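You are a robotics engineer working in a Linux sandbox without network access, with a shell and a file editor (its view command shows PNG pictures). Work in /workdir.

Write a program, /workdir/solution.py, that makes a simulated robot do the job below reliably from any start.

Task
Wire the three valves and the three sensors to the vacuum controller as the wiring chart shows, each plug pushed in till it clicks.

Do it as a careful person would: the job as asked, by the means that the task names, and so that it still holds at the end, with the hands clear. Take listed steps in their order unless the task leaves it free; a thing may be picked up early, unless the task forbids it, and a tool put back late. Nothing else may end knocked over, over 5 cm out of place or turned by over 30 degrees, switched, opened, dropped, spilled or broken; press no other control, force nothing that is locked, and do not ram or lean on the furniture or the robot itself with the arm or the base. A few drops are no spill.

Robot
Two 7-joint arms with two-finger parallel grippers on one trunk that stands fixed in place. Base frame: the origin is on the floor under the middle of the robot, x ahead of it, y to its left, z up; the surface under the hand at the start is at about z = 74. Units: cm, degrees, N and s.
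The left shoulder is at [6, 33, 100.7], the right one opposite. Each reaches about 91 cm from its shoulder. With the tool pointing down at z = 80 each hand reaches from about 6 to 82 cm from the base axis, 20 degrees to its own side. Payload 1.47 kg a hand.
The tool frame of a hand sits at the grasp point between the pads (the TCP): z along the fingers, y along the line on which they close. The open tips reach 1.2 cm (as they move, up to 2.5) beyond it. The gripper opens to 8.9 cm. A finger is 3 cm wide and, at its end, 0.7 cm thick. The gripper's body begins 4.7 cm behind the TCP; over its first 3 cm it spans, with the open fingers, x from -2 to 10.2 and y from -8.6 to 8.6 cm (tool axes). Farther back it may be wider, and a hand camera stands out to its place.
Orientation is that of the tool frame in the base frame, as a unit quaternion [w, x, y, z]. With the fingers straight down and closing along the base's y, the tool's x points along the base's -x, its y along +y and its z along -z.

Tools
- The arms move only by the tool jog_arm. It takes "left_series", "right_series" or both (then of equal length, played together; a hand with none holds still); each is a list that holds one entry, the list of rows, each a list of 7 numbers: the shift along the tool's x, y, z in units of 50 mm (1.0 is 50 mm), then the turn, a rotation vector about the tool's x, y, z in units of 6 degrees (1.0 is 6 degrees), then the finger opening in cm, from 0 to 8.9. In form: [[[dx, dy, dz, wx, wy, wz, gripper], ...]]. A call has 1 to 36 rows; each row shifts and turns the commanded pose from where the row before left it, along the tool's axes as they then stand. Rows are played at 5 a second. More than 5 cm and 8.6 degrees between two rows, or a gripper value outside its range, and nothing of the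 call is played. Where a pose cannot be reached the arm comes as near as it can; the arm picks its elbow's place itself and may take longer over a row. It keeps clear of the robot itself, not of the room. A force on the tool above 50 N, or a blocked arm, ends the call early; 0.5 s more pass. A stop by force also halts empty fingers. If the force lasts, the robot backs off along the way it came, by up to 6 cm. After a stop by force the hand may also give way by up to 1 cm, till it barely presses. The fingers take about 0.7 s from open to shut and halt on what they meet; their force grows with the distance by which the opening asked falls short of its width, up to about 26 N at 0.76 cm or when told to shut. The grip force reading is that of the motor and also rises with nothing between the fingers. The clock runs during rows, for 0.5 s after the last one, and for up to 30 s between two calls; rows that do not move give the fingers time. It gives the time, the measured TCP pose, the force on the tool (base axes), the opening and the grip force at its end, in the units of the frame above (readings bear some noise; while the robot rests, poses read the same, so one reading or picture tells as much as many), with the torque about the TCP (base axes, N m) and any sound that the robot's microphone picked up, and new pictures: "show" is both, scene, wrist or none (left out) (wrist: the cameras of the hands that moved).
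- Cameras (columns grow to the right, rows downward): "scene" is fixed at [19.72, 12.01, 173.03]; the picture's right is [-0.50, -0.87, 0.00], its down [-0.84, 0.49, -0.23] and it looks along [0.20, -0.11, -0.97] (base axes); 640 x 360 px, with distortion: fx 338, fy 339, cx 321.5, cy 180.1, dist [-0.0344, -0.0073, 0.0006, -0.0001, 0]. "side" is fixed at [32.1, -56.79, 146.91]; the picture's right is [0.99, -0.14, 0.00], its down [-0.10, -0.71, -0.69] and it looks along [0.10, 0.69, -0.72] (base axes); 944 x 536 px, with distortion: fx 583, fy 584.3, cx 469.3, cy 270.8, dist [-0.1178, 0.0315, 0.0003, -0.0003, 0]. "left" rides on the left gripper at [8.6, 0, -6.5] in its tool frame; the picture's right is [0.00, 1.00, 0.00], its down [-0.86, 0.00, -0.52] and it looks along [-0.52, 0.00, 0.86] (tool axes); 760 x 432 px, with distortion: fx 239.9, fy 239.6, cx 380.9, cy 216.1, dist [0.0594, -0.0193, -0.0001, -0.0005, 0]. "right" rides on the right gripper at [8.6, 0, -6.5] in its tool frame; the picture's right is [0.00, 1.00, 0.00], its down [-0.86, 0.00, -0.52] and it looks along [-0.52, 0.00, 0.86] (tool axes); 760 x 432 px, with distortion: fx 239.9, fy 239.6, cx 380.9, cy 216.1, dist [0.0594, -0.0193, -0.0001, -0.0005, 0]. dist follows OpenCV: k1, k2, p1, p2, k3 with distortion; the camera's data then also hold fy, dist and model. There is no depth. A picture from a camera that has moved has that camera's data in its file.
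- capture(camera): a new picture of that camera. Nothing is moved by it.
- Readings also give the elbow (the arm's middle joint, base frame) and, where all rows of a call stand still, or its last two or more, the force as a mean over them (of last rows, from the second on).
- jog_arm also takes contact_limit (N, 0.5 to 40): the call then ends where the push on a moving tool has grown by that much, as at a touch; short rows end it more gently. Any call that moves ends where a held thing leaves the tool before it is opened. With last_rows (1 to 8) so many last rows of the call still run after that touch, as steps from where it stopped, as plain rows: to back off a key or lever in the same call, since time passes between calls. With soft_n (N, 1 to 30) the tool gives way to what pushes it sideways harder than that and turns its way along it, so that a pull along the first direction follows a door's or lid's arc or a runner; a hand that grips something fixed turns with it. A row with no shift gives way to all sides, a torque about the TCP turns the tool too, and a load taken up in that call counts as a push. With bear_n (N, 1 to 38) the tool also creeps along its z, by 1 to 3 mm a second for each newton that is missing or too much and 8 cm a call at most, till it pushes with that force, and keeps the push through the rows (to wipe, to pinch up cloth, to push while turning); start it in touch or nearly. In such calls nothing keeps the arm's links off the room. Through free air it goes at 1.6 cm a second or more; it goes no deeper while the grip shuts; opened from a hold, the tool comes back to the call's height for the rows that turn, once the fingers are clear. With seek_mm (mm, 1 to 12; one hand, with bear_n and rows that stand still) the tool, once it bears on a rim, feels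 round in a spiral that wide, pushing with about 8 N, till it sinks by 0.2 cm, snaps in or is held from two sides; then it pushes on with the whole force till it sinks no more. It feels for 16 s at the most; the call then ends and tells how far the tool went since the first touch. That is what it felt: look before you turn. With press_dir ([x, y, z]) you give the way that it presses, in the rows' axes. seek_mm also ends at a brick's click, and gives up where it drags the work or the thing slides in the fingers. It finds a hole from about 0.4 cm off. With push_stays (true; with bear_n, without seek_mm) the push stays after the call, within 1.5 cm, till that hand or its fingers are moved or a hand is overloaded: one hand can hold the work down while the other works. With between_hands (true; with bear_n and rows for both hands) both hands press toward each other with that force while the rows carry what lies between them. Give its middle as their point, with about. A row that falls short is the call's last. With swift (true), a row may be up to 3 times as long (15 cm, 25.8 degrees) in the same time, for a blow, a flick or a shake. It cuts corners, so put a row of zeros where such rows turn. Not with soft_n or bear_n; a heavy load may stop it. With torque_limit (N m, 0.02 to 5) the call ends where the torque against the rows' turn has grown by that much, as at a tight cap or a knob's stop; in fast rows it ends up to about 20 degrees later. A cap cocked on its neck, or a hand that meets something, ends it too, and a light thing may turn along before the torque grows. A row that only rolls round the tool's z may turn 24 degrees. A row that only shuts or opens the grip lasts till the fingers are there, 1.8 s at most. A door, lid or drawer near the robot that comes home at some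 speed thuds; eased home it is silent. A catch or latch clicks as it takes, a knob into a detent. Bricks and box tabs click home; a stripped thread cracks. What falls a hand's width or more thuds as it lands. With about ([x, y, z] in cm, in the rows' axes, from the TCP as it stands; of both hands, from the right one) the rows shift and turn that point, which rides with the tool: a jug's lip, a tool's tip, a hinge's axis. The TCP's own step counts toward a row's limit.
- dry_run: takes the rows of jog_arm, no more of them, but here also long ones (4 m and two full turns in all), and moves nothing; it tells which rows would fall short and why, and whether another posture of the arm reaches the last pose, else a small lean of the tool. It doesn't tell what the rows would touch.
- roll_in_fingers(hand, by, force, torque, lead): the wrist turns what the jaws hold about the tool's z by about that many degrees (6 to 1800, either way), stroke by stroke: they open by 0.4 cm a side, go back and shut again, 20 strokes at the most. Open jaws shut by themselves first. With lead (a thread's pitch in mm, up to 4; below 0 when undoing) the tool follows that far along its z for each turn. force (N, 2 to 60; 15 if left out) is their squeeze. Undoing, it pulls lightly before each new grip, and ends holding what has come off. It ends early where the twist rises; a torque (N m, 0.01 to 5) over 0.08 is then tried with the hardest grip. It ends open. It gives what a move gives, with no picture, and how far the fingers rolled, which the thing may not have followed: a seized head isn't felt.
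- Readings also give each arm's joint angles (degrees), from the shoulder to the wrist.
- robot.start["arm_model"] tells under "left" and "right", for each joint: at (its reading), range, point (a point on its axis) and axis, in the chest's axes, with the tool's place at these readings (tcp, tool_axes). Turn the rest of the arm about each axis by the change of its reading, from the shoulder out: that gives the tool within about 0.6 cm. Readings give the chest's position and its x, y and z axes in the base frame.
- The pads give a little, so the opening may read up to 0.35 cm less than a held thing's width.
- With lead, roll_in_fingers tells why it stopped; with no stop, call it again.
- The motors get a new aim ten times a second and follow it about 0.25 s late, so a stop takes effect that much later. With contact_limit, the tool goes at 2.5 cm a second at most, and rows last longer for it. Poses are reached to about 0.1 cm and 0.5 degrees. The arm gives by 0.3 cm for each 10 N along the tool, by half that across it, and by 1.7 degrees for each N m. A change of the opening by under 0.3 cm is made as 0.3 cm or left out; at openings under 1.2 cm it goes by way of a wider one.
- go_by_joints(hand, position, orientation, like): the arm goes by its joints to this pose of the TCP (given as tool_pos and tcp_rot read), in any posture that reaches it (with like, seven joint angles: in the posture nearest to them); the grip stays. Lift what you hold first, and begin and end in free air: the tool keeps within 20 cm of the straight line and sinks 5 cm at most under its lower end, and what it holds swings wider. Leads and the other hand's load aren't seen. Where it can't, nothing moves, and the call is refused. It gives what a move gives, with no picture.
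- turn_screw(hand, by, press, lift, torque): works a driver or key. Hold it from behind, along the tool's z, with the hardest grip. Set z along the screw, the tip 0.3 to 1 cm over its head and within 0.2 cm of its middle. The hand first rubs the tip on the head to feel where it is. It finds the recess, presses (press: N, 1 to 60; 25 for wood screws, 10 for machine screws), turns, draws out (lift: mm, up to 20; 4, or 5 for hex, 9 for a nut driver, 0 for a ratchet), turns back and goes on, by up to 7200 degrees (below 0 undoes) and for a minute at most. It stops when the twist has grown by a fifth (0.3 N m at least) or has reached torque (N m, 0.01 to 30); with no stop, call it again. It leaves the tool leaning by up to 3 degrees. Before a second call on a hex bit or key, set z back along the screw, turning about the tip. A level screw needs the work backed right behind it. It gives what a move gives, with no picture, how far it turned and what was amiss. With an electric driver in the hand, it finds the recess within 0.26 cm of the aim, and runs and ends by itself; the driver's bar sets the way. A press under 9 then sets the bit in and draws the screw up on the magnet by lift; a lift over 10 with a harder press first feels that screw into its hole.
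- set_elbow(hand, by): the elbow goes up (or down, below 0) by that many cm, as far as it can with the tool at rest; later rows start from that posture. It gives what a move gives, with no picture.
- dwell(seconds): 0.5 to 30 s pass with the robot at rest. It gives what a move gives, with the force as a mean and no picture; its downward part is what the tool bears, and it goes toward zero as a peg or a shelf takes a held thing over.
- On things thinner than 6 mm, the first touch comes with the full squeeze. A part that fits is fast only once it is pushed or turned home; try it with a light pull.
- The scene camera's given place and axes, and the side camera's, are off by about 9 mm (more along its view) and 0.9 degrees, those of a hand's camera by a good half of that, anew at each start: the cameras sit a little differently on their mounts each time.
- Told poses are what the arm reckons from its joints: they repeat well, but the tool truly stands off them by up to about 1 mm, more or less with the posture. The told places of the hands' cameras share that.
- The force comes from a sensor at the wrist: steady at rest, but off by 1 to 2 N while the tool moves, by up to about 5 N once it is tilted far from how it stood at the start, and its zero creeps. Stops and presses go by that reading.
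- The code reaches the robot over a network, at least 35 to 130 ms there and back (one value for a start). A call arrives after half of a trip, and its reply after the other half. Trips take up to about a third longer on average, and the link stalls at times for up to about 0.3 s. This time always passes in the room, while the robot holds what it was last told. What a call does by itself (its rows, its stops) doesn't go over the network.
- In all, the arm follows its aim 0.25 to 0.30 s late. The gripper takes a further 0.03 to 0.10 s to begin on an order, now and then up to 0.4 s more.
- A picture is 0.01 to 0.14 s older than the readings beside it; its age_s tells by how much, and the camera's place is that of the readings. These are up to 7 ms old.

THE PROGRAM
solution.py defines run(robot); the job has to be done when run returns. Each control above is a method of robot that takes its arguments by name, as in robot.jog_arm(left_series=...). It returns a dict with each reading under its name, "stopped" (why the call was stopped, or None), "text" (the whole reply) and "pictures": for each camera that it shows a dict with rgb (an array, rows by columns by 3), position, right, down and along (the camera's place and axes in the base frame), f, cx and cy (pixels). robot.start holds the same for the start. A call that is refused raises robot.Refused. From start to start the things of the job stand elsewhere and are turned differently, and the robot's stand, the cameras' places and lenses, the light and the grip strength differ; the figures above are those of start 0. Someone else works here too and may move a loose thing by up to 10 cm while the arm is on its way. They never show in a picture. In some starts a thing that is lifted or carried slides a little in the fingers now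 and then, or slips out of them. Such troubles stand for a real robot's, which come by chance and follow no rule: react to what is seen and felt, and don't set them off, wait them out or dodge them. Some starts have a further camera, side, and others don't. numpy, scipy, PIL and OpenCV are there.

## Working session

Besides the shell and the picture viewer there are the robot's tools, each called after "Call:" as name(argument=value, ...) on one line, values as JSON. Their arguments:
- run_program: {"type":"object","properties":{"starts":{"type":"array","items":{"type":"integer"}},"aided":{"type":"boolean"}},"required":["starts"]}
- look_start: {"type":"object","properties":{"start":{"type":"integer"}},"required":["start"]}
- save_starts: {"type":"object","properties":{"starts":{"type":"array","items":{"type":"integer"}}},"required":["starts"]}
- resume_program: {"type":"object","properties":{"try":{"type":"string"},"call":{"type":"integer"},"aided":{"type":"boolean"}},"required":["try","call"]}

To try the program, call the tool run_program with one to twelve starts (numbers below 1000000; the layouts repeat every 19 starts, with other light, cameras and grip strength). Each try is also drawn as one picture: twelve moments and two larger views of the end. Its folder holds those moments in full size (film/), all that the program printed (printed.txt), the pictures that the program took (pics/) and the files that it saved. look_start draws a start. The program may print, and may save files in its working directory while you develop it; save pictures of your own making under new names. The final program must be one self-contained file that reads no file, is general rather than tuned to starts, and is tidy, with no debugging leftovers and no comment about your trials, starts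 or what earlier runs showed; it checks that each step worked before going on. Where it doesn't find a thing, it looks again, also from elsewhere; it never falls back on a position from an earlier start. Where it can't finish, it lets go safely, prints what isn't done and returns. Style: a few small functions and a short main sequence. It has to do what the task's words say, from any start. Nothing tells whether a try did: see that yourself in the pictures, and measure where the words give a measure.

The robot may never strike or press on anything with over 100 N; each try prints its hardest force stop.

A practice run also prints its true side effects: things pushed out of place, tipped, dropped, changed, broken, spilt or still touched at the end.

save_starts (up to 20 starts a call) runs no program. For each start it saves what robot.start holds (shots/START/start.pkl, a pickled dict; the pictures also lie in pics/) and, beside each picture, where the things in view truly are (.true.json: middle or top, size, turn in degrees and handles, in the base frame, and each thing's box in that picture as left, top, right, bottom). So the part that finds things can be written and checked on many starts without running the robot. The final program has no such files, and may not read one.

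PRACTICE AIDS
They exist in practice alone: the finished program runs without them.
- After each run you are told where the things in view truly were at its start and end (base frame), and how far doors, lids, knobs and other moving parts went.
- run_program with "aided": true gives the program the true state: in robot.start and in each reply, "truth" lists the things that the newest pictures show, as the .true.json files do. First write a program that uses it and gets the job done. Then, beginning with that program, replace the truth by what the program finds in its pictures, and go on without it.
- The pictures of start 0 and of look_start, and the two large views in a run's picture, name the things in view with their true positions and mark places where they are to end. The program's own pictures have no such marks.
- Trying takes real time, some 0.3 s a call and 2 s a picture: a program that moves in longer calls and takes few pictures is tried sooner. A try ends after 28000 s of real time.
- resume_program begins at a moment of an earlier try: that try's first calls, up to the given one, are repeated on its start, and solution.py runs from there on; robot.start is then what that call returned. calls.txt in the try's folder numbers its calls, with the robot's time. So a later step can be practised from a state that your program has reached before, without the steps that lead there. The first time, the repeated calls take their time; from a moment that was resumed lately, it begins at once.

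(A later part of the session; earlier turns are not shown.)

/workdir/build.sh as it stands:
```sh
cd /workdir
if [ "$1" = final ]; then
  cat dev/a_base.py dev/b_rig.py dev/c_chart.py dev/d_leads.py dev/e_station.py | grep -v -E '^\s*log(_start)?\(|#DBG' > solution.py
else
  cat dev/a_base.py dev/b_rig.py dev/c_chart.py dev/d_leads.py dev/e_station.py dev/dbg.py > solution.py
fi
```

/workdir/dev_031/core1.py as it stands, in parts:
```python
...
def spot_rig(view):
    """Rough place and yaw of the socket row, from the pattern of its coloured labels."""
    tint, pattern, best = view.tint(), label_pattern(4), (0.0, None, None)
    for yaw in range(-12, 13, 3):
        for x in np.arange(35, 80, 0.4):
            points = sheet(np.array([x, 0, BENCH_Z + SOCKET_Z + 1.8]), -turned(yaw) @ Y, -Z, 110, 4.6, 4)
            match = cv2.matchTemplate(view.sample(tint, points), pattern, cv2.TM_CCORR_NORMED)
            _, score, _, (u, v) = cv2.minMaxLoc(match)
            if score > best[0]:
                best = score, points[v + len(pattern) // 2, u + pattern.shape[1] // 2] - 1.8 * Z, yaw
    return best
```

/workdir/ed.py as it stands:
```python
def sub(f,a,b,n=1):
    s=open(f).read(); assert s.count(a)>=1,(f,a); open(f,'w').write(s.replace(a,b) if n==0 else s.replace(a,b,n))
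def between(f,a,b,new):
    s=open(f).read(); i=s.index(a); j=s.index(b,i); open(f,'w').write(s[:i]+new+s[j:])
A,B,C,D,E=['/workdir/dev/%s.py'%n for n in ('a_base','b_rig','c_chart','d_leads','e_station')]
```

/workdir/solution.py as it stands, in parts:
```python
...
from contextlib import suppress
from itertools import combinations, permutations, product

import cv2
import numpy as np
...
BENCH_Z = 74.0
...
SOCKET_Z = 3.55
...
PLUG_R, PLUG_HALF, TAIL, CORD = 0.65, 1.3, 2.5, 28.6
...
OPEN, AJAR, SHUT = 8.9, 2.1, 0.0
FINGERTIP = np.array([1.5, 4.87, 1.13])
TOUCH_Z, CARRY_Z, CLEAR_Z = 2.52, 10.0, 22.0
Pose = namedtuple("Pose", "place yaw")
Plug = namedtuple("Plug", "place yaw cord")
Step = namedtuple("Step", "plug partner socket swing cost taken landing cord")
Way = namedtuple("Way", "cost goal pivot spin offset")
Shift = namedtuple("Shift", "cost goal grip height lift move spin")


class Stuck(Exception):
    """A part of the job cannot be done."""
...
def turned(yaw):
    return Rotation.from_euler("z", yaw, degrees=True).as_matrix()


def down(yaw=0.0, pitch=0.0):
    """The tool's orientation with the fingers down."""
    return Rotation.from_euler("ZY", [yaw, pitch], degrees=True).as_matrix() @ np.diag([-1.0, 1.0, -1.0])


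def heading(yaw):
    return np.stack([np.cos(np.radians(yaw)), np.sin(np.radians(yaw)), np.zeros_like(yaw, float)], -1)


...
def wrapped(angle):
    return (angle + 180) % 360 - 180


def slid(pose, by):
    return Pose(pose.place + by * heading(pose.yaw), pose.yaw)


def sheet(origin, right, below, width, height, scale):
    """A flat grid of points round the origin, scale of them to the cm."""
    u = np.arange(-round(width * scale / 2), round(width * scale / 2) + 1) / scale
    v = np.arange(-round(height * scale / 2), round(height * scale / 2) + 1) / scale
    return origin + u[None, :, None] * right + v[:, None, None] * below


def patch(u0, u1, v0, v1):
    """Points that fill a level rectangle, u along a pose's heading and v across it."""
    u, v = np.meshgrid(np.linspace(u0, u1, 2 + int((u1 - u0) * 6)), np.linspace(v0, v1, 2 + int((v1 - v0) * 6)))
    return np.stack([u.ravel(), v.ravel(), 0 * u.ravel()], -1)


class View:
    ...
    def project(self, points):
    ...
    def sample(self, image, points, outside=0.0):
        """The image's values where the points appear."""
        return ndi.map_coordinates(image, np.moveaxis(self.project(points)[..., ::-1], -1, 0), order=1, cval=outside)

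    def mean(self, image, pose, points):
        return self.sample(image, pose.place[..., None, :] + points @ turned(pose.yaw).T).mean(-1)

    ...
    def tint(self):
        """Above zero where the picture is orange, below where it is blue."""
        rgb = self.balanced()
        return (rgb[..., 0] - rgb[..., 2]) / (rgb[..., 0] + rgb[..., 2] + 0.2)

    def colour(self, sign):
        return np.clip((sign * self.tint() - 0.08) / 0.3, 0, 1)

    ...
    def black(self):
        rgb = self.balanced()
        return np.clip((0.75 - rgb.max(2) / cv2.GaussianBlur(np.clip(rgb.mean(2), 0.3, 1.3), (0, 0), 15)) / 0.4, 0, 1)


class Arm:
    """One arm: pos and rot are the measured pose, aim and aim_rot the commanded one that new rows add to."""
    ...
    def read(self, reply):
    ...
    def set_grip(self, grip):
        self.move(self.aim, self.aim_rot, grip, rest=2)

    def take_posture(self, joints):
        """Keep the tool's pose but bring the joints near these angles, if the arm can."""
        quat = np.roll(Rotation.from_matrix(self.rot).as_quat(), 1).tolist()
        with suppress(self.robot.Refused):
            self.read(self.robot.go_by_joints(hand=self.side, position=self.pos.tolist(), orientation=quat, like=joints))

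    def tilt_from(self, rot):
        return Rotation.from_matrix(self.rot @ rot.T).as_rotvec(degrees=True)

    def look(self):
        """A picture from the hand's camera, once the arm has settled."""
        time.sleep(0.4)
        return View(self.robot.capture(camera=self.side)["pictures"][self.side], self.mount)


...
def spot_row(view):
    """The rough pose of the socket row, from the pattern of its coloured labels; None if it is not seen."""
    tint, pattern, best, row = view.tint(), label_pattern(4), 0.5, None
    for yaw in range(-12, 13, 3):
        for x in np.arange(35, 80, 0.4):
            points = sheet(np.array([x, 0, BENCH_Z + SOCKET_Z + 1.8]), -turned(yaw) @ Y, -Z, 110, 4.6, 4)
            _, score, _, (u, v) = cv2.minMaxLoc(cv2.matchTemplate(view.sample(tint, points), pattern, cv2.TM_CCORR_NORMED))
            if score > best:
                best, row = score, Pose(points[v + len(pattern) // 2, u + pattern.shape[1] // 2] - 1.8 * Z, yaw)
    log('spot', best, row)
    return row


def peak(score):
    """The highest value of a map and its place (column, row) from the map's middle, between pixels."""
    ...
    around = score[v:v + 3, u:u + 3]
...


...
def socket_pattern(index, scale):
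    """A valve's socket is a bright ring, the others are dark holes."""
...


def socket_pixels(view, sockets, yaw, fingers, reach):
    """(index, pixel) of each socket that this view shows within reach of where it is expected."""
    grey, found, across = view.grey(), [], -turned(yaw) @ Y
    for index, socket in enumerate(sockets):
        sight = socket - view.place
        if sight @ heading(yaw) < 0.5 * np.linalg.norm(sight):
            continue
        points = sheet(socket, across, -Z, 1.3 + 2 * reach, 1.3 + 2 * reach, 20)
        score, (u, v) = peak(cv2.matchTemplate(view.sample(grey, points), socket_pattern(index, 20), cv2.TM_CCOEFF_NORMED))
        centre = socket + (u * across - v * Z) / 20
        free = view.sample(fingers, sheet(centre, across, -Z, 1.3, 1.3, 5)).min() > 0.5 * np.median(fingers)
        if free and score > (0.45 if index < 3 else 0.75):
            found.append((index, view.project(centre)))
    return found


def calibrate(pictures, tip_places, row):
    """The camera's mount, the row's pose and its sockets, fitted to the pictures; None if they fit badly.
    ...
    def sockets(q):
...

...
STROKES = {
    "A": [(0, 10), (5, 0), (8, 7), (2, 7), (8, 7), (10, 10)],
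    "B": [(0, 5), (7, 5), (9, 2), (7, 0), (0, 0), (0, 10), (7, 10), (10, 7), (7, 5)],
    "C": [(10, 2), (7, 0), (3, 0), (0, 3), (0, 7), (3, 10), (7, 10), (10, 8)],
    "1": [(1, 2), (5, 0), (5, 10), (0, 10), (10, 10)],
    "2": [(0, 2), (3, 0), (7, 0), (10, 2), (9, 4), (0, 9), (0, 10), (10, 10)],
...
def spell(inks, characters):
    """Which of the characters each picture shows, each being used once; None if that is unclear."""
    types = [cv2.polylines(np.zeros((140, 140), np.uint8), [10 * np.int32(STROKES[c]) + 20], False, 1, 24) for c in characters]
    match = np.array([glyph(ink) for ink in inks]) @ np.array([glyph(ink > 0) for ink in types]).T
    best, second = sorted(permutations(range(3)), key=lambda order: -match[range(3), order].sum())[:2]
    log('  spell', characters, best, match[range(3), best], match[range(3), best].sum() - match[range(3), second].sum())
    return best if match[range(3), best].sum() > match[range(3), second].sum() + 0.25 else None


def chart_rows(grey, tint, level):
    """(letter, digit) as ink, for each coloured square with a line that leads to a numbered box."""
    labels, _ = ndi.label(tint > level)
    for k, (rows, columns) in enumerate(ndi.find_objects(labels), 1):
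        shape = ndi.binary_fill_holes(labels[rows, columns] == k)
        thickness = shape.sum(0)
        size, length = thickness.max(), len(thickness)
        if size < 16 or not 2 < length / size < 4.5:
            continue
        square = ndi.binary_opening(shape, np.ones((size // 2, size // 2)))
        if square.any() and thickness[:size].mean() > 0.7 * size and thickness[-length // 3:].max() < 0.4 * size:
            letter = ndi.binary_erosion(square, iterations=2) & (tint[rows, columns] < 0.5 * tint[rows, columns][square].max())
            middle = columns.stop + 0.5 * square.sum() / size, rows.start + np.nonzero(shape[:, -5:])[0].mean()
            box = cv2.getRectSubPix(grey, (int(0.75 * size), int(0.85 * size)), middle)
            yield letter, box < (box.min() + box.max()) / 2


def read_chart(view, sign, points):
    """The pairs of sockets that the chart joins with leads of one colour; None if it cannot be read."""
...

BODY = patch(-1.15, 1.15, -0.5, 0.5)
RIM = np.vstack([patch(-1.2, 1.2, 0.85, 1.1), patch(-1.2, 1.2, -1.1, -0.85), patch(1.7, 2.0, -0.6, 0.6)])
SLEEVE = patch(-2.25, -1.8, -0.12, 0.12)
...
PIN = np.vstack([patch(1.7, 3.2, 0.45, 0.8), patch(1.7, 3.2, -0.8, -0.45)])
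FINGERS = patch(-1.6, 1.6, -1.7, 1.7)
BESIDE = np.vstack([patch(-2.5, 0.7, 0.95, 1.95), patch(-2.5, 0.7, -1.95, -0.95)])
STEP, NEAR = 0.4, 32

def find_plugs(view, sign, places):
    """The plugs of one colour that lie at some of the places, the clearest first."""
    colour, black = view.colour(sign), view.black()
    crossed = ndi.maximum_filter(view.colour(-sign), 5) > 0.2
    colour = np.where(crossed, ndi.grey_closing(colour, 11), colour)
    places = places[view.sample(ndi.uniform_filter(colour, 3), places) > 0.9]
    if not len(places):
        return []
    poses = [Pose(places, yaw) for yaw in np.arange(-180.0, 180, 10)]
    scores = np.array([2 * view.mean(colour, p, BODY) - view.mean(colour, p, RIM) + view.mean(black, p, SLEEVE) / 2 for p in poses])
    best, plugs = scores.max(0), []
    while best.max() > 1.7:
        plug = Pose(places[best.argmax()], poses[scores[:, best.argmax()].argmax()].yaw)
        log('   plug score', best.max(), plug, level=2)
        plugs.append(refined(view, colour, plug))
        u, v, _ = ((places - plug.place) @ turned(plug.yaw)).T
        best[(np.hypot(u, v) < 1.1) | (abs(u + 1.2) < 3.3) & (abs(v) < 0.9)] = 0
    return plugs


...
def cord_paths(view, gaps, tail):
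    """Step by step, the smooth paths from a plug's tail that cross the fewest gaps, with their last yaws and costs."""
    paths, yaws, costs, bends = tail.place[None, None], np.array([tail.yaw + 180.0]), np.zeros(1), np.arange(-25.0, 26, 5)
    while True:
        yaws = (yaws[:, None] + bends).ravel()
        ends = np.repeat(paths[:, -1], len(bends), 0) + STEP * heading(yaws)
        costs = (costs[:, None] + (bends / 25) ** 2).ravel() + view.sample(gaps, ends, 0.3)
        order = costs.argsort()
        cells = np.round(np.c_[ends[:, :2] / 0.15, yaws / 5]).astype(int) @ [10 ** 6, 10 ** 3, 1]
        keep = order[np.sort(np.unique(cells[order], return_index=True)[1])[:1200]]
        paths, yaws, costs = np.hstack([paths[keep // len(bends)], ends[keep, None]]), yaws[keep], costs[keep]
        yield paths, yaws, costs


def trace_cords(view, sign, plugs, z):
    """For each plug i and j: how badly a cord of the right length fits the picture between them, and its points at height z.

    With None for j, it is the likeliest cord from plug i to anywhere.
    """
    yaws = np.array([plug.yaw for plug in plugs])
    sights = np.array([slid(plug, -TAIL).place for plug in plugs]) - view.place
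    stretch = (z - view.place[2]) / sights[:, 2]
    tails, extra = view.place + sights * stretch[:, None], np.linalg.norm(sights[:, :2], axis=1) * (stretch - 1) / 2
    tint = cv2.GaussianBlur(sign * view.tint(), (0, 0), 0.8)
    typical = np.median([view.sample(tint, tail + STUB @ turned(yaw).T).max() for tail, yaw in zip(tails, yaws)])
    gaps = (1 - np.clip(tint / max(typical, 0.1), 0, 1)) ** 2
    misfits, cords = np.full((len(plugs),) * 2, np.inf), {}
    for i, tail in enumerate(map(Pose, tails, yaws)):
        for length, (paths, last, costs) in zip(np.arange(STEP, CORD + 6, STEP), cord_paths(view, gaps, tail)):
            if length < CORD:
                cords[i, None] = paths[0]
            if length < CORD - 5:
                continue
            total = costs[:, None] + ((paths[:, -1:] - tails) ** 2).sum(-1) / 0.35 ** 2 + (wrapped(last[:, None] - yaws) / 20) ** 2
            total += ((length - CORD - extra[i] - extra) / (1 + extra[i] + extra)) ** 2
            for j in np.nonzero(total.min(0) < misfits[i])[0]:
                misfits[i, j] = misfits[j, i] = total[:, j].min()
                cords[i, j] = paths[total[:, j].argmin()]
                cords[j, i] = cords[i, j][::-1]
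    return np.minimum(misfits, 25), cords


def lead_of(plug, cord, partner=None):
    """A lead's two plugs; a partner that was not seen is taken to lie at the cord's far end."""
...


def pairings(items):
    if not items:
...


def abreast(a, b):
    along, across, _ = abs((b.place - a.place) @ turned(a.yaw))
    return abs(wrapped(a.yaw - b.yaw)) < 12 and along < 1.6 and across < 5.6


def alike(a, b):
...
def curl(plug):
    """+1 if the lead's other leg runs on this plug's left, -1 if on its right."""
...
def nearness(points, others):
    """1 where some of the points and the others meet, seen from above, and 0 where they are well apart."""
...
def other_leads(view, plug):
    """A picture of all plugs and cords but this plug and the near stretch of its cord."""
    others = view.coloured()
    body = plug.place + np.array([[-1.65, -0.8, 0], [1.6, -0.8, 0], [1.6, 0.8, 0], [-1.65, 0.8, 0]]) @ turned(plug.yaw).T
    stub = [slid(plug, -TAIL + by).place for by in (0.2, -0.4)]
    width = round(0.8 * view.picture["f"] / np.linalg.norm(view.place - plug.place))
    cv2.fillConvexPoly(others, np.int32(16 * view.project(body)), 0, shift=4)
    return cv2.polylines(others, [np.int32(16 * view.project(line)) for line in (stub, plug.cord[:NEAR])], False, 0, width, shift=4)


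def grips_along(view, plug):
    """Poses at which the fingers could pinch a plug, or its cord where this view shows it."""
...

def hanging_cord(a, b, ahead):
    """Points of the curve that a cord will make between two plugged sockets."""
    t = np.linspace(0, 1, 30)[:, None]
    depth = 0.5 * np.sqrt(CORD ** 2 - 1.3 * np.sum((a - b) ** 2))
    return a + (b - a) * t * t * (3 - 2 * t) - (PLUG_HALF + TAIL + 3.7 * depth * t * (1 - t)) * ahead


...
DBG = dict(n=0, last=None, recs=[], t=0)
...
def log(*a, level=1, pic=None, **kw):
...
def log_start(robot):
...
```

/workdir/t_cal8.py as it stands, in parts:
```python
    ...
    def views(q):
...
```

```bash
cd /workdir; cp -r dev dev_032; cat > dev/e_station.py <<'E'


# ---------------------------------------------------------------- a hand and its basic moves

ELBOW_OUT = [-118, 80, 139, 140, -44, 110, -145]


class Hand:
    """One hand, the colour of its leads (sign: +1 orange, -1 blue) and the sockets as that hand measures them."""

    def __init__(self, robot, side, sign):
        self.arm, self.sign, self.name = Arm(robot, side), sign, "valves" if sign > 0 else "sensors"
        self.pin = 1.0 if sign > 0 else 1.4
        self.bench, self.row, self.ahead, self.sockets, self.links = BENCH_Z, None, None, None, None
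        self.clicked, self.filled = [], []
        self.source, self.drop = None, None
        self.tried, self.must_shift, self.chance = [], False, np.random.default_rng(0)

    def at(self, ahead, aside, up):
        """A point given from the middle of the socket row, toward this hand's side, and its height over the bench."""
        return self.row.place + turned(self.row.yaw) @ [ahead, aside * self.sign, up - SOCKET_Z]

    def over(self, point, height):
        return np.array([point[0], point[1], self.bench + height])

    def level(self, turn=0.0, pitch=0.0):
        """The fingers down and square to the socket row, but for a turn toward this hand's side."""
        return down(self.row.yaw + turn * self.sign, pitch)

    def turn_of(self, pose):
        return wrapped(pose.yaw - self.row.yaw) * self.sign

    def rise(self):
        """Let go and lift the hand clear, giving way to any cord that catches on a finger."""
        arm = self.arm
        arm.set_grip(max(arm.grip, AJAR))
        zero, rot, floor = arm.force, arm.rot, arm.pos[2]
        for _ in range(8):
            clear = self.over(arm.pos, CLEAR_Z)
            if arm.pos[2] > clear[2] - 1 or arm.move(clear, rot, step=0.6, contact_limit=5):
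                return
            log('  RISE SNAG', arm.pos[2] - self.bench, arm.force - zero)
            way = arm.force - zero + self.chance.normal(size=3)
            eased = arm.pos + 2 * way / np.linalg.norm(way)
            arm.move([*eased[:2], max(eased[2], floor + 2)], rot, 2 * AJAR + 1 - arm.grip, step=0.5, contact_limit=4)
        raise Stuck("a cord has caught on the hand")

    def park(self):
        """Take the hand aside, with the elbow out so that the wrist has room to turn inward."""
        self.rise()
        self.arm.move([30, 42 * self.sign, 102], down(), OPEN)
        self.arm.take_posture(ELBOW_OUT)

    def turn_to(self, place, turn):
        """Turn the hand over a place; the turn that it reaches, or None if it falls far short."""
        for _ in range(2 if -80 < turn < 176 else 0):
            self.arm.move(self.over(place, CLEAR_Z), self.level(turn))
            short = self.arm.tilt_from(self.level(turn))
            log('  turn', turn, short, self.arm.elbow, level=1 if abs(short[2]) > 2 else 2)
            if np.linalg.norm(short) < 9:
                return turn + 1.5 * short[2] * self.sign
            self.park()

    def pinch(self, place, rot, height):
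        """Come down with shut fingers, spread them close over a plug or cord, and close them on it.

        height is that of the fingertips; at 0 they feel for the bench.
        """
        arm, goal = self.arm, self.over(place, TOUCH_Z + height)
        arm.move(self.over(place, 16), rot, SHUT)
        if arm.move(goal + 1.8 * Z, rot, step=0.5, contact_limit=4):
            arm.set_grip(AJAR)
            arm.move(goal - 0.6 * (height == 0) * Z, rot, step=0.2, contact_limit=4)
        log('  pinch', arm.pos - goal, arm.force, 'TOUCH' * bool(abs(arm.pos[2] - goal[2]) > 0.2))
        if arm.pos[2] > goal[2] + 0.6:
            return False
        arm.set_grip(SHUT)
        log('  width', arm.width, arm.force)
        return arm.width > 0.15

    def carry(self, pos, rot):
        """Take the held plug along gently; False if it snags or is lost."""
        return self.arm.move(pos, rot, step=0.6, contact_limit=5) and self.arm.width > 1.0


# ---------------------------------------------------------------- looking round

SEARCH_POSES = (33, 10, 100), (27, 4, 104), (40, 0, 104), (33, 18, 106)
SOCKET_POSES = (-9, 5, 12.5, -25), (-9, 17, 12.5, 0), (-4.2, 20.6, 6.5, 0), (-4.2, 13, 6.5, 0), (-4.2, 5.7, 6.5, 0)
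CHART_POSES = (-2, 5, 17), (1, 0, 19), (1, 10, 17), (-4, -4, 19), (3, 5, 15)
SURVEY_POSES = (-11.5, 13, 26), (-12, 7, 27), (-12, 19, 27), (-10, 11, 23), (-14, 17, 31), (-14, 9, 31)


def feel_bench(hand, view):
    """The bench's height, from a light touch where this view shows it bare."""
    spots = sheet(hand.at(-7.5, 15, 0), X, Y, 12, 32, 4)
    clutter = view.sample(np.maximum(view.coloured(), view.black()), spots)
    spot = spots.reshape(-1, 3)[ndi.gaussian_filter(clutter, 6, mode="constant", cval=0.3).argmin()]
    hand.pinch(spot, hand.level(), 0)
    bench = hand.arm.pos[2] - TOUCH_Z
    log('bench', bench, spot - hand.row.place, ndi.gaussian_filter(clutter, 6, mode="constant", cval=0.3).min() * 100, 'WARN' * bool(abs(bench - 74) > 0.12))
    hand.rise()
    return bench


def find_sockets(hand):
    """Find the socket row, and with it how the hand's camera sits on its mount."""
    arm = hand.arm
    for attempt, (x, y, z) in enumerate(SEARCH_POSES):
        arm.move([x, y * hand.sign, z], down(0, -25), OPEN)
        hand.row, views = spot_row(arm.look()), []
        if not hand.row:
            continue
        for ahead, aside, up, pitch in SOCKET_POSES:
            arm.move(hand.at(ahead - 0.5 * attempt, aside, up + 0.5 * attempt), hand.level(0, pitch))
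            views.append(arm.look())
        tips = [arm.pos + arm.rot @ (FINGERTIP * [1, side, 1]) for side in (-1, 1)]
        hand.bench = feel_bench(hand, views[1])
        row = Pose(hand.over(hand.row.place, SOCKET_Z), hand.row.yaw)
        fit = calibrate([view.picture for view in views], tips, row)
        if fit:
            arm.mount, hand.row, hand.sockets = fit
            hand.ahead = heading(hand.row.yaw)
            return
    raise Stuck("the sockets were not found")


def find_links(hand):
    """The pairs of sockets to join, from the chart that leans behind the controller."""
    points = sheet(hand.at(20, 0, 13.5), -turned(hand.row.yaw) @ Y, -0.3 * hand.ahead - 0.954 * Z, 84, 40, 10)
    for ahead, aside, up in CHART_POSES:
        hand.arm.move(hand.at(ahead, aside, up + SOCKET_Z), hand.level(0, -50), OPEN)
        links = read_chart(hand.arm.look(), hand.sign, points)
        log('chart', links, pic='chart')
        if links:
            return links
    raise Stuck("the chart could not be read")


def seated(hand, index):
    """The pose of a plug that is home in this socket."""
    return Pose(hand.sockets[index] - PLUG_HALF * hand.ahead, hand.row.yaw)


def shows(hand, view, plug):
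    return view.mean(view.colour(hand.sign), plug, BODY) > 0.6


def survey(hand, attempt):
    """Look over the bench and check that the plugs that have clicked are still in."""
    hand.arm.move(hand.at(*SURVEY_POSES[attempt % len(SURVEY_POSES)]), hand.level(0, 12), OPEN)
    view = hand.arm.look()
    hand.filled = [index for index in hand.clicked if shows(hand, view, seated(hand, index))]
    log('survey', attempt, hand.filled, np.array([view.mean(view.colour(hand.sign), seated(hand, i), BODY) for i in hand.clicked]), 'WARN' * (hand.filled != hand.clicked), pic='survey')
    return view


def loose_plugs(hand, view, middle, width, depth, scale):
    places = sheet(hand.over(middle, PLUG_R), -Y, -X, width, depth, scale)
    return find_plugs(view, hand.sign, places[(places - hand.row.place) @ hand.ahead < -1.8])


def find_leads(hand, view, anchors, before):
    """The two ends of each unfinished lead in view, a plugged end first; before are the plugs of an earlier look.

    If it is unclear which plug belongs to that end, the next one is only shifted, to part the cords.
    """
    loose = 6 - len(hand.filled)
    plugs = loose_plugs(hand, view, hand.at(-17, 15, 0), 68, 32, 4)[:loose]
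    ends = [seated(hand, index) for index in anchors] + plugs
    log('  plugs', len(plugs), loose, [(p.place[:2] - hand.row.place[:2], int(p.yaw)) for p in plugs], 'WARN' * (len(plugs) < loose))
    if not ends:
        return []
    misfits, cords = trace_cords(view, hand.sign, ends, hand.bench + 0.3)
    misfits -= 3 * np.array([[abreast(a, b) for b in ends] for a in ends])
    misfits[:len(anchors)] += [4 * any(alike(end, plug) for plug in before) for end in ends]
    pairs, clear = match_ends(np.pad(misfits, (0, loose - len(plugs)), constant_values=12))
    hand.must_shift |= bool(anchors) and not clear and len(hand.tried) < 8
    log('  UNCLEAR WARN' * (bool(anchors) and not clear), level=1 if anchors and not clear else 2)
    whole = {a: lead_of(ends[a], cords[a, b], ends[b]) for a, b in pairs if b < len(ends)}
    return [whole.get(a) or lead_of(ends[a], cords[a, None]) for a, _ in pairs if a < len(ends)]


# ---------------------------------------------------------------- the order of the work

def first_step(hand, lead, link, k):
    """What comes of beginning a lead with its plug k. Its partner stays behind, 8 to 16 cm to the side."""
    plug, partner, side = lead[k], lead[1 - k], curl(lead[k])
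    socket = link[int(side > 0)]
    apart = (partner.place - hand.sockets[socket])[1] * side
    swing = 0 if apart > 11 else 70 if side == hand.sign else -30
    cost = (max(apart - 8, 3 * (4 - apart), 0) / 14) ** 2 + (side != hand.sign) * (2.0 if swing else 0.3)
    landing = hand.sockets[socket] - 9 * hand.ahead + side * np.clip(apart, 8.5, 16) * Y
    taken = [slid(end, -by).place for end in lead for by in (0, 2)]
    return Step(plug, partner, socket, swing, cost, taken, landing, hanging_cord(hand.sockets[list(link)], hand.ahead))


def plan_cost(plan, wired):
    """How much a run of steps lays plugs under or against each other, their cords and the wired ones."""
    total = sum(step.cost + sum(4 * nearness(step.landing, cord) for cord in wired) for step in plan)
    for step, later in combinations(plan, 2):
        total += 4 * nearness(later.landing, step.cord) + 3 * nearness(later.taken, step.cord)
        total += 2 * nearness(step.landing, later.taken)
    return total


def next_step(hand, view, leads):
    """The first step of the best plan for the leads that are left."""
    links = [link for link in hand.links if link[0] not in hand.filled]
    wired = [hanging_cord(hand.sockets[list(link)], hand.ahead) for link in hand.links if link not in links]
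    which, where, coloured = range(len(leads)), range(len(links)), view.coloured()
    steps = {(a, b, k): first_step(hand, leads[a], links[b], k) for a, b, k in product(which, where, (0, 1))}
    crowding = {key: 20 * view.mean(coloured, step.plug, BESIDE) for key, step in steps.items()}
    orders = product(permutations(which), permutations(where), product((0, 1), repeat=len(leads)))
    plans = [list(zip(*order)) for order in orders]
    best = min(plans, key=lambda keys: crowding[keys[0]] + plan_cost([steps[key] for key in keys], wired))
    log('PLAN', [(steps[k].socket, int(steps[k].swing), (steps[k].plug.place - hand.row.place)[:2].round(), round((steps[k].landing - hand.row.place)[1])) for k in best])
    return steps[best[0]]


# ---------------------------------------------------------------- shifting a plug to a clear place

def intrusion(hand, grip):
    """How deep the fingers would run into the plugs that stand out of the rig, or their linkage into the rig."""
    def depth(points, length, width):
        along, across, _ = abs((np.array(points) - grip.place) @ turned(grip.yaw)).T
        return np.minimum(length - along, width - across).max()

    taken = hand.filled + [5] * (hand.sign < 0)
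    plugs = [hand.sockets[index] - out * hand.ahead for index in taken for out in (1.5, 2.5, 3.5)]
    face = [hand.at(0, aside, 0) for aside in range(-28, 29)]
    return max(0, depth(face, 2.2, 7.0), depth(plugs + face, 2.4, 3.35))


def slides(hand, plug):
    """The ways to move a plug straight over the bench; one that points far off is turned too."""
    turn = hand.turn_of(plug)
    spin = 0 if -35 < turn < 110 else -hand.sign * np.clip(turn, -80, 80)
    offsets = sheet(np.zeros(3), X, Y, 24, 24, 0.7).reshape(-1, 3)
    return [Way(0.02 * length, Pose(plug.place + offset, plug.yaw + spin), plug.place, spin, offset)
            for offset, length in zip(offsets, np.linalg.norm(offsets, axis=1)) if length > 3]


def pulls(hand, plug):
    """The slides that neither tighten a cord's bend nor draw it taut, its other end being plugged in."""
    span = plug.cord[0] - plug.cord[-1]
    ways = [way for way in slides(hand, plug) if way.offset @ span > -np.linalg.norm(span)]
    return [way._replace(cost=way.cost + 0.3) for way in ways if np.linalg.norm(span + way.offset) < CORD - 5]


def bends(hand, plug, *angles):
    """The ways to turn a plug's leg about the cord's bend, which opens by one of the angles.

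    The cord springs back, most of all when its bend is tightened, so the hand turns it further.
    """
    pivot, opening, ways = plug.cord[30], -curl(plug), []
    for angle in angles:
        goal = Pose(pivot + turned(angle * opening) @ (plug.place - pivot), plug.yaw + angle * opening)
        spin = (angle + (5 if angle > 0 else -25) + 3 * np.sign(angle) * min(len(hand.tried), 4)) * opening
        ways.append(Way(0.004 * abs(spin) + 0.5 * (angle < 0), goal, pivot, spin, np.zeros(3)))
    return ways


def goal_cost(hand, goal):
    """How badly a place suits a plug: out of the hand's easy range, or tried before."""
    ahead, left, _ = (goal.place - hand.row.place) @ turned(hand.row.yaw)
    turn = hand.turn_of(goal)
    excess = ahead + 8, -21 - ahead, abs(left) - 30, -left * hand.sign, (-55 - turn) / 20, (turn - 130) / 20
    return np.maximum(excess, 0).sum() + 0.5 * sum(nearness(goal.place, old.goal.place) for old in hand.tried)


def shifts(hand, view, plug, ways, lift=0.7):
    """The grips and moves that take a plug to a clear place by one of the ways."""
    others, found = other_leads(view, plug), []
    lack = lack_of_room(view, others, plug.place)
    ways = [way._replace(cost=way.cost + goal_cost(hand, way.goal) + 0.5 * lack(slid(way.goal, -0.3).place, 4))
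            for way in ways]
    ways = sorted(ways, key=COST)[:60]
    for grip in grips_along(view, plug):
        clutter, off = view.mean(others, grip, FINGERS), np.linalg.norm(grip.place - slid(plug, -0.5).place)
        repeats = sum(nearness(grip.place, old.grip.place) for old in hand.tried)
        grip_cost = 15 * clutter + 3 * intrusion(hand, grip) + 0.04 * off + 0.5 * repeats
        height = 0.4 * (off < 1.8 and clutter > 0.01)
        for way in ways:
            move = way.pivot + turned(way.spin) @ (grip.place - way.pivot) + way.offset - grip.place
            path_cost = 0.3 * lack(grip.place + np.outer(np.linspace(0.2, 1, 12), move), 2.2)
            found.append(Shift(way.cost + grip_cost + path_cost, way.goal, grip, height, lift, move, way.spin))
    return found


def best_shift(hand, view, plug, partner, hold):
    """The cheapest shift that makes room for the fingers at hold; a loose partner may be moved instead."""
    if not partner:
        ways = bends(hand, plug, *range(-45, -14, 5), *range(15, 101, 5)) + pulls(hand, plug)
        return min(shifts(hand, view, plug, ways), key=COST)
    found = [shift for end in (plug, partner) for shift in shifts(hand, view, end, slides(hand, end))]
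    others = other_leads(view, plug)
    strangers = view.mean(others * other_leads(view, partner), hold, FINGERS) + intrusion(hand, hold)
    if strangers < 0.01 < view.mean(others, hold, FINGERS):
        for end in (plug, partner):
            hops = shifts(hand, view, end, bends(hand, end, *range(35, 61, 5)), 5)
            found += [hop._replace(cost=hop.cost - 1) for hop in hops]
    return min(found, key=COST)


def turns_for(hand, shift):
    """The hand's turn at the start and the end of a shift, whichever way round leaves the wrist room."""
    spin, turns = shift.spin * hand.sign, (hand.turn_of(shift.grip), wrapped(hand.turn_of(shift.grip) + 180))
    for turn in sorted(turns, key=lambda turn: not -65 < turn + spin < 175):
        end = min(turn + spin, 175)
        if -80 < turn and end < -20:
            end = hand.turn_to(shift.grip.place + shift.move, max(end, -79))
        start = None if end is None else hand.turn_to(shift.grip.place, turn)
        if start is not None:
            return start, end


def slide(hand, shift):
    """Pinch a plug or its cord and move it over the bench."""
    arm, turns = hand.arm, turns_for(hand, shift)
    if turns and hand.pinch(shift.grip.place, hand.level(turns[0]), shift.height):
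        start = hand.over(arm.pos, TOUCH_Z + shift.lift)
        arm.move(start, arm.rot, step=0.3, contact_limit=4)
        arm.move(start + shift.move, hand.level(turns[1]), step=0.35, contact_limit=3.5)
        log('  shifted', arm.pos - start, turns, arm.tilt_from(hand.level(turns[0]))[2] * hand.sign, arm.width, arm.force)
        arm.move(hand.over(arm.pos, TOUCH_Z + 0.7), arm.rot, step=0.3, contact_limit=4)
        hand.must_shift = False
    hand.tried.append(shift)
    hand.rise()


# ---------------------------------------------------------------- picking a plug up

def look_closely(hand, plug):
    """A close view and the plug as it lies now; None for the plug if its lead is no longer there."""
    hand.arm.move(hand.over(plug.place + 7 * hand.ahead, CLEAR_Z), hand.level(0, 12), AJAR)
    view = hand.arm.look()
    near = loose_plugs(hand, view, plug.place, 4, 4, 6)
    if near:
        return view, Plug(*min(near, key=lambda other: np.linalg.norm(other.place - plug.place)), plug.cord)
    hidden = np.mean(hand.sign * view.sample(view.tint(), plug.cord[:NEAR]) > 0.15) > 0.6
    log('hover HIDDEN' if hidden else 'hover NOTHING', pic='hover')
    hand.must_shift |= hidden
    return view, plug if hidden else None


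def pick(hand, plug, partner=None):
    """Lift a plug by its body if it lies clear; if not, shift it to a clear place. True if it is in the hand."""
    view, plug = look_closely(hand, plug)
    if not plug:
        return False
    others = other_leads(view, plug)
    holds = [slid(plug, -back) for back in (0.9, 0.5, 1.3)]
    crowding = np.array([view.mean(others, hold, FINGERS) + intrusion(hand, hold) for hold in holds]) + [0, 0.003, 0.003]
    hold = holds[crowding.argmin()]
    log('hover', plug.place[:2] - hand.row.place[:2], round(plug.yaw), 'crowding', 100 * np.array(crowding), 'pin', 100 * view.mean(others, plug, PIN), pic='hover', plug=plug)
    if crowding.min() < 0.015 + 0.003 * len(hand.tried) and not hand.must_shift:
        turn = hand.turn_to(hold.place, hand.turn_of(plug))
        if turn is not None:
            return lift(hand, hold, hand.level(turn), view.mean(others, plug, PIN) > 0.04)
    shift = best_shift(hand, view, plug, partner, hold)
    log('  SHIFT', 'grip', (shift.grip.place - plug.place) @ turned(plug.yaw), 'move', shift.move[:2], 'spin', int(shift.spin), 'lift', shift.lift, 'cost', shift.cost)
    slide(hand, shift)
    return False


def lift(hand, hold, rot, covered):
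    """Grasp a plug and raise it; one whose pin is covered by a cord is drawn back first."""
    arm = hand.arm
    if not (hand.pinch(hold.place, rot, 0) and 1.1 < arm.width < 1.45):
        log('  BADGRASP')
        hand.must_shift = True
        hand.rise()
        return False
    hand.drop, hand.source = arm.pos[2] - hand.bench - PLUG_R, (arm.pos, rot)
    drawn = not covered or hand.carry(arm.pos + 0.3 * Z - 2.5 * heading(hold.yaw), rot)
    if drawn and hand.carry(hand.over(arm.pos, CARRY_Z), rot):
        return True
    log('  LIFT STOPPED', arm.pos[2] - hand.bench, arm.force, arm.width)
    put_back(hand)
    return False


def put_back(hand):
    """Lay the held plug down where it was taken, to be shifted before the next try."""
    arm, (pos, rot) = hand.arm, hand.source
    log('  PUTBACK', arm.width)
    if arm.width > 1.0:
        if np.linalg.norm((arm.pos - pos)[:2]) > 1:
            hand.carry(hand.over(arm.pos, CARRY_Z), arm.rot)
            hand.carry(hand.over(pos, CARRY_Z), rot)
        hand.carry(hand.over(arm.pos, TOUCH_Z + 0.4), arm.rot)
    hand.must_shift = True
    hand.rise()


# ---------------------------------------------------------------- plugging it in

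def held_ahead(hand):
    """How far the held plug's middle is ahead of the TCP; None if the plug is missing or hangs askew."""
    arm, top = hand.arm, max(hand.drop, TOUCH_Z - PLUG_R) - 0.6
    view = arm.look()
    points = sheet(arm.pos + arm.rot @ [-1, 0, top], -arm.rot @ X, arm.rot @ Y, 8, 0.3, 50)
    line = view.sample(view.colour(hand.sign), points).mean(0) > 0.5
    labels, runs = ndi.label(line)
    run = np.nonzero(labels == np.bincount(labels[line]).argmax())[0] / 50 - 3 if runs else [0]
    log('inhand', run[0], run[-1], run[-1] - run[0], arm.width, pic='hand', drop=hand.drop, arm=arm)
    return (run[0] + run[-1]) / 2 + 0.25 if 2.4 < run[-1] - run[0] < 3.8 else None


def press(hand, home, zero, shallow):
    """Push toward home in short steps that give way to side forces and tilt; True at the click.

    The full force is used only within shallow of home, where the pin has to be in its hole.
    """
    arm = hand.arm
    for _ in range(30):
        force = arm.force - zero
        push, gap = -force @ hand.ahead, (home - arm.pos) @ hand.ahead
        if push > (18 if gap > shallow else 38) or gap < -0.5:
            break
        advance = 0.25 + max(0, gap - hand.pin - 0.15) * (push < 1.5)
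        shift = advance * hand.ahead + 0.035 * (force + push * hand.ahead) + 0.04 * (push > 1.5) * Z
        righted = Rotation.from_rotvec(-0.7 * arm.tilt_from(hand.level()), degrees=True).as_matrix() @ arm.aim_rot
        moved = arm.move(arm.aim + shift, righted, loaded=True)
        log('     p', arm.pos - home, arm.force - zero, arm.tilt_from(hand.level()), arm.width, arm.clicked, level=2)
        if arm.clicked or not moved:
            break
    log('  press', arm.clicked, arm.pos - home, arm.force - zero, 'peak', push)
    arm.move(arm.pos, hand.level())
    return arm.clicked


def feel_in(hand, home, zero):
    """Feel for the hole round the place where the pin has met the rim, then press."""
    arm = hand.arm
    arm.move(home - (hand.pin + 0.4) * hand.ahead, hand.level())
    arm.move(arm.aim, arm.aim_rot, rest=8, bear_n=9, press_dir=[-1, 0, 0], seek_mm=5)
    log('  SEEK', arm.pos - home, arm.force, arm.tilt_from(hand.level()), arm.clicked)
    return arm.clicked or press(hand, home, zero, hand.pin)


def mate(hand, index, reach):
    """Line the held plug, its middle at reach, up with the socket before it and push it in; True at the click."""
    arm = hand.arm
    home = hand.sockets[index] + hand.drop * Z - (reach + PLUG_HALF) * hand.ahead
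    start = home - (hand.pin + 0.4) * hand.ahead
    for _ in range(3):
        arm.move(start, hand.level())
        if np.linalg.norm((start - arm.pos)[1:]) < 0.06:
            break
    zero, arm.clicked = arm.force, False
    if press(hand, home, zero, hand.pin - 0.3):
        return True
    return (home - arm.pos) @ hand.ahead > hand.pin - 0.3 and feel_in(hand, home, zero)


def withdraw(hand, index, before):
    """Take the plug back from a socket; False if it is lost or its pin is well in."""
    reach = held_ahead(hand)
    if reach is None or (hand.sockets[index] - hand.arm.pos) @ hand.ahead - reach - PLUG_HALF < 0.7:
        return False
    return hand.carry(before, hand.level())


def shove(hand, index):
    """Let go of a plug and, if it stands in its socket, push it home with the fingers shut round its sleeve."""
    home = hand.sockets[index] + (TOUCH_Z - 0.8) * Z - (2 * PLUG_HALF + 1.5) * hand.ahead
    for attempt in range(3):
        hand.rise()
        if hand.arm.clicked or not shows(hand, survey(hand, attempt), slid(seated(hand, index), -0.4)):
            break
        log('  SHOVE')
        if hand.pinch(home - (hand.pin + 0.2) * hand.ahead, hand.level(), SOCKET_Z - 0.8):
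            press(hand, home, hand.arm.force, hand.pin + 1)
    return hand.arm.clicked


def insert(hand, index, swing=0):
    """Carry the held plug to a socket, swinging its cord aside, and plug it in; if that fails, put it back."""
    before = hand.sockets[index] + hand.drop * Z - (2 * PLUG_HALF + hand.pin + 0.8) * hand.ahead
    above = hand.over(before, CARRY_Z)
    if swing:
        hand.carry(above, hand.level(swing))
    arrived = hand.carry(above, hand.level()) and hand.carry(before, hand.level())
    log('  carried', hand.arm.pos - before, hand.arm.force, hand.arm.width, 'CARRY STOPPED' * (not arrived))
    reach = held_ahead(hand) if arrived else None
    well_held = reach is not None and 0.3 < reach < 1.9
    if not well_held or (not mate(hand, index, reach) and withdraw(hand, index, before)):
        put_back(hand)
        return False
    if hand.arm.clicked or shove(hand, index):
        hand.clicked = sorted({*hand.clicked, index})
        log('INSERT', index, True, 'time', DBG['t'])
    hand.rise()
    return hand.arm.clicked


# ---------------------------------------------------------------- the job

def wire(hand):
    """Plug in end after end, looking anew each time, until the hand's six sockets are filled."""
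    failures, before, hand.tried = 0, [], []
    for _ in range(70):
        view = survey(hand, failures)
        if len(hand.filled) == 6:
            return
        if failures > 19:
            break
        ends = [pair for link in hand.links for pair in permutations(link)]
        begun = [(a, b) for a, b in ends if a in hand.filled and b not in hand.filled]
        leads, done = find_leads(hand, view, [a for a, _ in begun], before), False
        if begun:
            log('SECOND', begun[0][0], (leads[0][1].place - hand.row.place)[:2].round(), int(leads[0][1].yaw))
            done = pick(hand, leads[0][1]) and insert(hand, begun[0][1])
        elif leads:
            before, step = [plug for lead in leads for plug in lead], next_step(hand, view, leads)
            done = pick(hand, step.plug, step.partner) and insert(hand, step.socket, step.swing)
        failures, hand.tried = (0, []) if done else (failures + 1, hand.tried)
    raise Stuck(f"{6 - len(hand.filled)} of their 6 plugs are not in")


def work(hand):
    """Do what is left of a hand's part and take it aside; the reason if the part cannot be finished."""
    try:
        try:
            if not hand.links:
                find_sockets(hand)
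                hand.links = find_links(hand)
            wire(hand)
        finally:
            hand.park()
    except (Stuck, hand.arm.robot.Refused) as trouble:
        log('FAIL', trouble)
        return str(trouble)


def run(robot):
    log_start(robot)
    hands = Hand(robot, "left", 1), Hand(robot, "right", -1)
    for hand in hands:
        hand.park()
    for hand in hands:
        work(hand)
    for hand in hands:  # a second round checks all plugs and takes up what was left
        trouble = work(hand)
        print(f"The {hand.name} are", f"not wired: {trouble}" if trouble else "wired")
E
cat > /tmp/e.py <<'E'
from ed import *
sub(A,'from itertools import combinations, permutations, product\n','from itertools import combinations, permutations, product\nfrom operator import attrgetter\n')
sub(A,'Shift = namedtuple("Shift", "cost goal grip height lift move spin")\n','Shift = namedtuple("Shift", "cost goal grip height lift move spin")\nCOST = attrgetter("cost")\n')
sub(A,'''        quat = np.roll(Rotation.from_matrix(self.rot).as_quat(), 1).tolist()
        with suppress(self.robot.Refused):
            self.read(self.robot.go_by_joints(hand=self.side, position=self.pos.tolist(), orientation=quat, like=joints))''','''        pos, quat = self.pos.tolist(), np.roll(Rotation.from_matrix(self.rot).as_quat(), 1).tolist()
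        with suppress(self.robot.Refused):
            self.read(self.robot.go_by_joints(hand=self.side, position=pos, orientation=quat, like=joints))''')
sub(B,'''            _, score, _, (u, v) = cv2.minMaxLoc(cv2.matchTemplate(view.sample(tint, points), pattern, cv2.TM_CCORR_NORMED))
''','''            match = cv2.matchTemplate(view.sample(tint, points), pattern, cv2.TM_CCORR_NORMED)
            _, score, _, (u, v) = cv2.minMaxLoc(match)
''')
sub(B,'''        score, (u, v) = peak(cv2.matchTemplate(view.sample(grey, points), socket_pattern(index, 20), cv2.TM_CCOEFF_NORMED))
''','''        match = cv2.matchTemplate(view.sample(grey, points), socket_pattern(index, 20), cv2.TM_CCOEFF_NORMED)
        score, (u, v) = peak(match)
''')
sub(C,'''    types = [cv2.polylines(np.zeros((140, 140), np.uint8), [10 * np.int32(STROKES[c]) + 20], False, 1, 24) for c in characters]
''','''    strokes = [10 * np.int32(STROKES[character]) + 20 for character in characters]
    types = [cv2.polylines(np.zeros((140, 140), np.uint8), [stroke], False, 1, 24) for stroke in strokes]
''')
sub(C,'''            letter = ndi.binary_erosion(square, iterations=2) & (tint[rows, columns] < 0.5 * tint[rows, columns][square].max())
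''','''            pale = tint[rows, columns] < 0.5 * tint[rows, columns][square].max()
            letter = ndi.binary_erosion(square, iterations=2) & pale
''')
sub(D,'''    scores = np.array([2 * view.mean(colour, p, BODY) - view.mean(colour, p, RIM) + view.mean(black, p, SLEEVE) / 2 for p in poses])
''','''    scores = np.array([2 * view.mean(colour, pose, BODY) - view.mean(colour, pose, RIM)
                       + view.mean(black, pose, SLEEVE) / 2 for pose in poses])
''')
sub(D,'''    paths, yaws, costs, bends = tail.place[None, None], np.array([tail.yaw + 180.0]), np.zeros(1), np.arange(-25.0, 26, 5)
    while True:
        yaws = (yaws[:, None] + bends).ravel()
        ends = np.repeat(paths[:, -1], len(bends), 0) + STEP * heading(yaws)
        costs = (costs[:, None] + (bends / 25) ** 2).ravel() + view.sample(gaps, ends, 0.3)''','''    paths, yaws, costs = tail.place[None, None], np.array([tail.yaw + 180.0]), np.zeros(1)
    curves = np.arange(-25.0, 26, 5)
    while True:
        yaws = (yaws[:, None] + curves).ravel()
        ends = np.repeat(paths[:, -1], len(curves), 0) + STEP * heading(yaws)
        costs = (costs[:, None] + (curves / 25) ** 2).ravel() + view.sample(gaps, ends, 0.3)''')
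sub(D,'paths[keep // len(bends)]','paths[keep // len(curves)]')
sub(D,'''    """For each plug i and j: how badly a cord of the right length fits the picture between them, and its points at height z.

    With None for j, it is the likeliest cord from plug i to anywhere.''','''    """For each plug i and j: how badly a cord of the right length fits the picture between them, and its points.

    The cords are taken to lie at height z. With None for j, it is the likeliest cord from plug i to anywhere.''')
sub(D,'''            total = costs[:, None] + ((paths[:, -1:] - tails) ** 2).sum(-1) / 0.35 ** 2 + (wrapped(last[:, None] - yaws) / 20) ** 2
''','''            total = costs[:, None] + ((paths[:, -1:] - tails) ** 2).sum(-1) / 0.35 ** 2
            total += (wrapped(last[:, None] - yaws) / 20) ** 2
''')
sub(D,'''def abreast(a, b):''','''def match_ends(misfits):
    """The pairs of ends that fit best, and whether the first end's partner is clear."""
    ranked = sorted((sum(misfits[pair] for pair in pairs), pairs) for pairs in pairings(list(range(len(misfits)))))
    least, pairs = ranked[0]
    margin = 3 if misfits[pairs[0]] <= min(misfits[0].min(), 12) else 12
    log('  pairs', pairs, np.array([misfits[p] for p in pairs]), 'margin', min([t for t, q in ranked if q[0] != pairs[0]] + [99]) - least)
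    return pairs, all(total >= least + margin or other[0] == pairs[0] for total, other in ranked)


def abreast(a, b):''')
sub(D,'''    body = plug.place + np.array([[-1.65, -0.8, 0], [1.6, -0.8, 0], [1.6, 0.8, 0], [-1.65, 0.8, 0]]) @ turned(plug.yaw).T
    stub = [slid(plug, -TAIL + by).place for by in (0.2, -0.4)]
    width = round(0.8 * view.picture["f"] / np.linalg.norm(view.place - plug.place))
    cv2.fillConvexPoly(others, np.int32(16 * view.project(body)), 0, shift=4)
    return cv2.polylines(others, [np.int32(16 * view.project(line)) for line in (stub, plug.cord[:NEAR])], False, 0, width, shift=4)
''','''    body = plug.place + OUTLINE @ turned(plug.yaw).T
    stub = [slid(plug, -TAIL + by).place for by in (0.2, -0.4)]
    lines = [np.int32(16 * view.project(line)) for line in (stub, plug.cord[:NEAR])]
    width = round(0.8 * view.picture["f"] / np.linalg.norm(view.place - plug.place))
    cv2.fillConvexPoly(others, np.int32(16 * view.project(body)), 0, shift=4)
    return cv2.polylines(others, lines, False, 0, width, shift=4)


def lack_of_room(view, others, middle):
    """A function that tells by how much points round middle come nearer to the other leads than is needed."""
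    places = sheet(middle, Y, X, 56, 56, 4)
    room = ndi.distance_transform_edt(view.sample(ndi.maximum_filter(others, 2), places) < 0.5) / 4

    def lack(points, needed):
        found = ndi.map_coordinates(room, 4 * (np.reshape(points, (-1, 3)) - places[0, 0])[:, :2].T, order=1)
        return max(needed - found.min(), 0)

    return lack
''')
sub(D,'STEP, NEAR = 0.4, 32','OUTLINE = np.array([[-1.65, -0.8, 0], [1.6, -0.8, 0], [1.6, 0.8, 0], [-1.65, 0.8, 0]])\n\n# A cord is traced in steps of STEP; the first NEAR of them are its near stretch.\nSTEP, NEAR = 0.4, 32')
sub(D,'BODY = patch(-1.15','# Places on and round a plug, in its own frame.\nBODY = patch(-1.15')
sub(D,'''def hanging_cord(a, b, ahead):
    """Points of the curve that a cord will make between two plugged sockets."""
    t = np.linspace(0, 1, 30)[:, None]''','''def hanging_cord(sockets, ahead):
    """Points of the curve that a cord will make between two plugged sockets."""
    (a, b), t = sockets, np.linspace(0, 1, 30)[:, None]''')
sub(E,'''    crowding = np.array([view.mean(others, hold, FINGERS) + intrusion(hand, hold) for hold in holds]) + [0, 0.003, 0.003]
''','''    crowding = np.array([view.mean(others, hold, FINGERS) + intrusion(hand, hold) for hold in holds])
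    crowding[1:] += 0.003
''')
E
PYTHONPATH=. python3 /tmp/e.py
cat > dev/inject.py <<'E'

RNG = np.random.default_rng(int(time.time() * 1000) % 100000)
_carry, _mate = Hand.carry, mate
def carry(self, pos, rot):
    a = self.arm
    if RNG.random() < P_DROP and a.width > 1.0:
        a.move(a.pos + (pos - a.pos) * RNG.random(), a.rot, step=0.6, contact_limit=5)
        a.set_grip(2.5); a.set_grip(SHUT)
        log('INJECT DROP', (a.pos - self.row.place), a.width)
        return False
    return _carry(self, pos, rot)
def mate(self, index, reach):
    r = RNG.random()
    if r > 1 - P_OFF:
        d = RNG.choice([-0.45, -0.3, 0.3, 0.45]); self.drop += d; log('INJECT OFF', d)
    if r < P_SHORT:
        log('INJECT SHORT')
        a = self.arm
        home = self.sockets[index] + self.drop * Z - (reach + PLUG_HALF) * self.ahead
        for _ in range(2): a.move(home - (self.pin + 0.4) * self.ahead, self.level())
        a.clicked = False
        a.move(home - 0.3 * self.ahead, self.level(), step=0.1, contact_limit=float(RNG.uniform(3, 9)))
        log('   short at', a.pos - home, a.clicked)
        return a.clicked
    return _mate(self, index, reach)
Hand.carry = carry
E
sh build.sh final; python3 -c "import solution"; awk 'length>120 {print FNR": "$0}' solution.py; cat > lint.py <<'E'
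import ast,builtins,sys
src=open('solution.py').read(); T=ast.parse(src)
top={n.name for n in T.body if isinstance(n,(ast.FunctionDef,ast.ClassDef))}
for n in T.body:
    if isinstance(n,ast.Assign): top|={x.id for t in n.targets for x in ast.walk(t) if isinstance(x,ast.Name)}
    if isinstance(n,(ast.Import,ast.ImportFrom)): top|={(a.asname or a.name) for a in n.names}
used={x.id for x in ast.walk(T) if isinstance(x,ast.Name) and isinstance(x.ctx,ast.Load)}
print('unused top',top-used)
for f in ast.walk(T):
    if isinstance(f,ast.FunctionDef):
        st={x.id for x in ast.walk(f) if isinstance(x,ast.Name) and isinstance(x.ctx,ast.Store)}|{a.arg for g in ast.walk(f) if isinstance(g,(ast.FunctionDef,ast.Lambda)) for a in g.args.args+[g.args.vararg,g.args.kwarg] if a}|{g.name for g in ast.walk(f) if isinstance(g,(ast.FunctionDef,ast.ExceptHandler)) and g is not f}
        ld={x.id for x in ast.walk(f) if isinstance(x,ast.Name) and isinstance(x.ctx,ast.Load)}
        if st-ld-{'_','self',None}: print(f.name,'unused',st-ld-{'_','self',None})
        if f in T.body and ld-st-top-set(dir(builtins)): print(f.name,'undefined',ld-st-top-set(dir(builtins)))
        if st&top: print(f.name,'shadows',st&top)
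        if f.end_lineno-f.lineno>24: print(f.name,'long',f.end_lineno-f.lineno)
E
python3 lint.py; sh build.sh
```

```text
unused top set()
trace_cords long 26
shifts shadows {'lift'}
held_ahead shadows {'run'}
```

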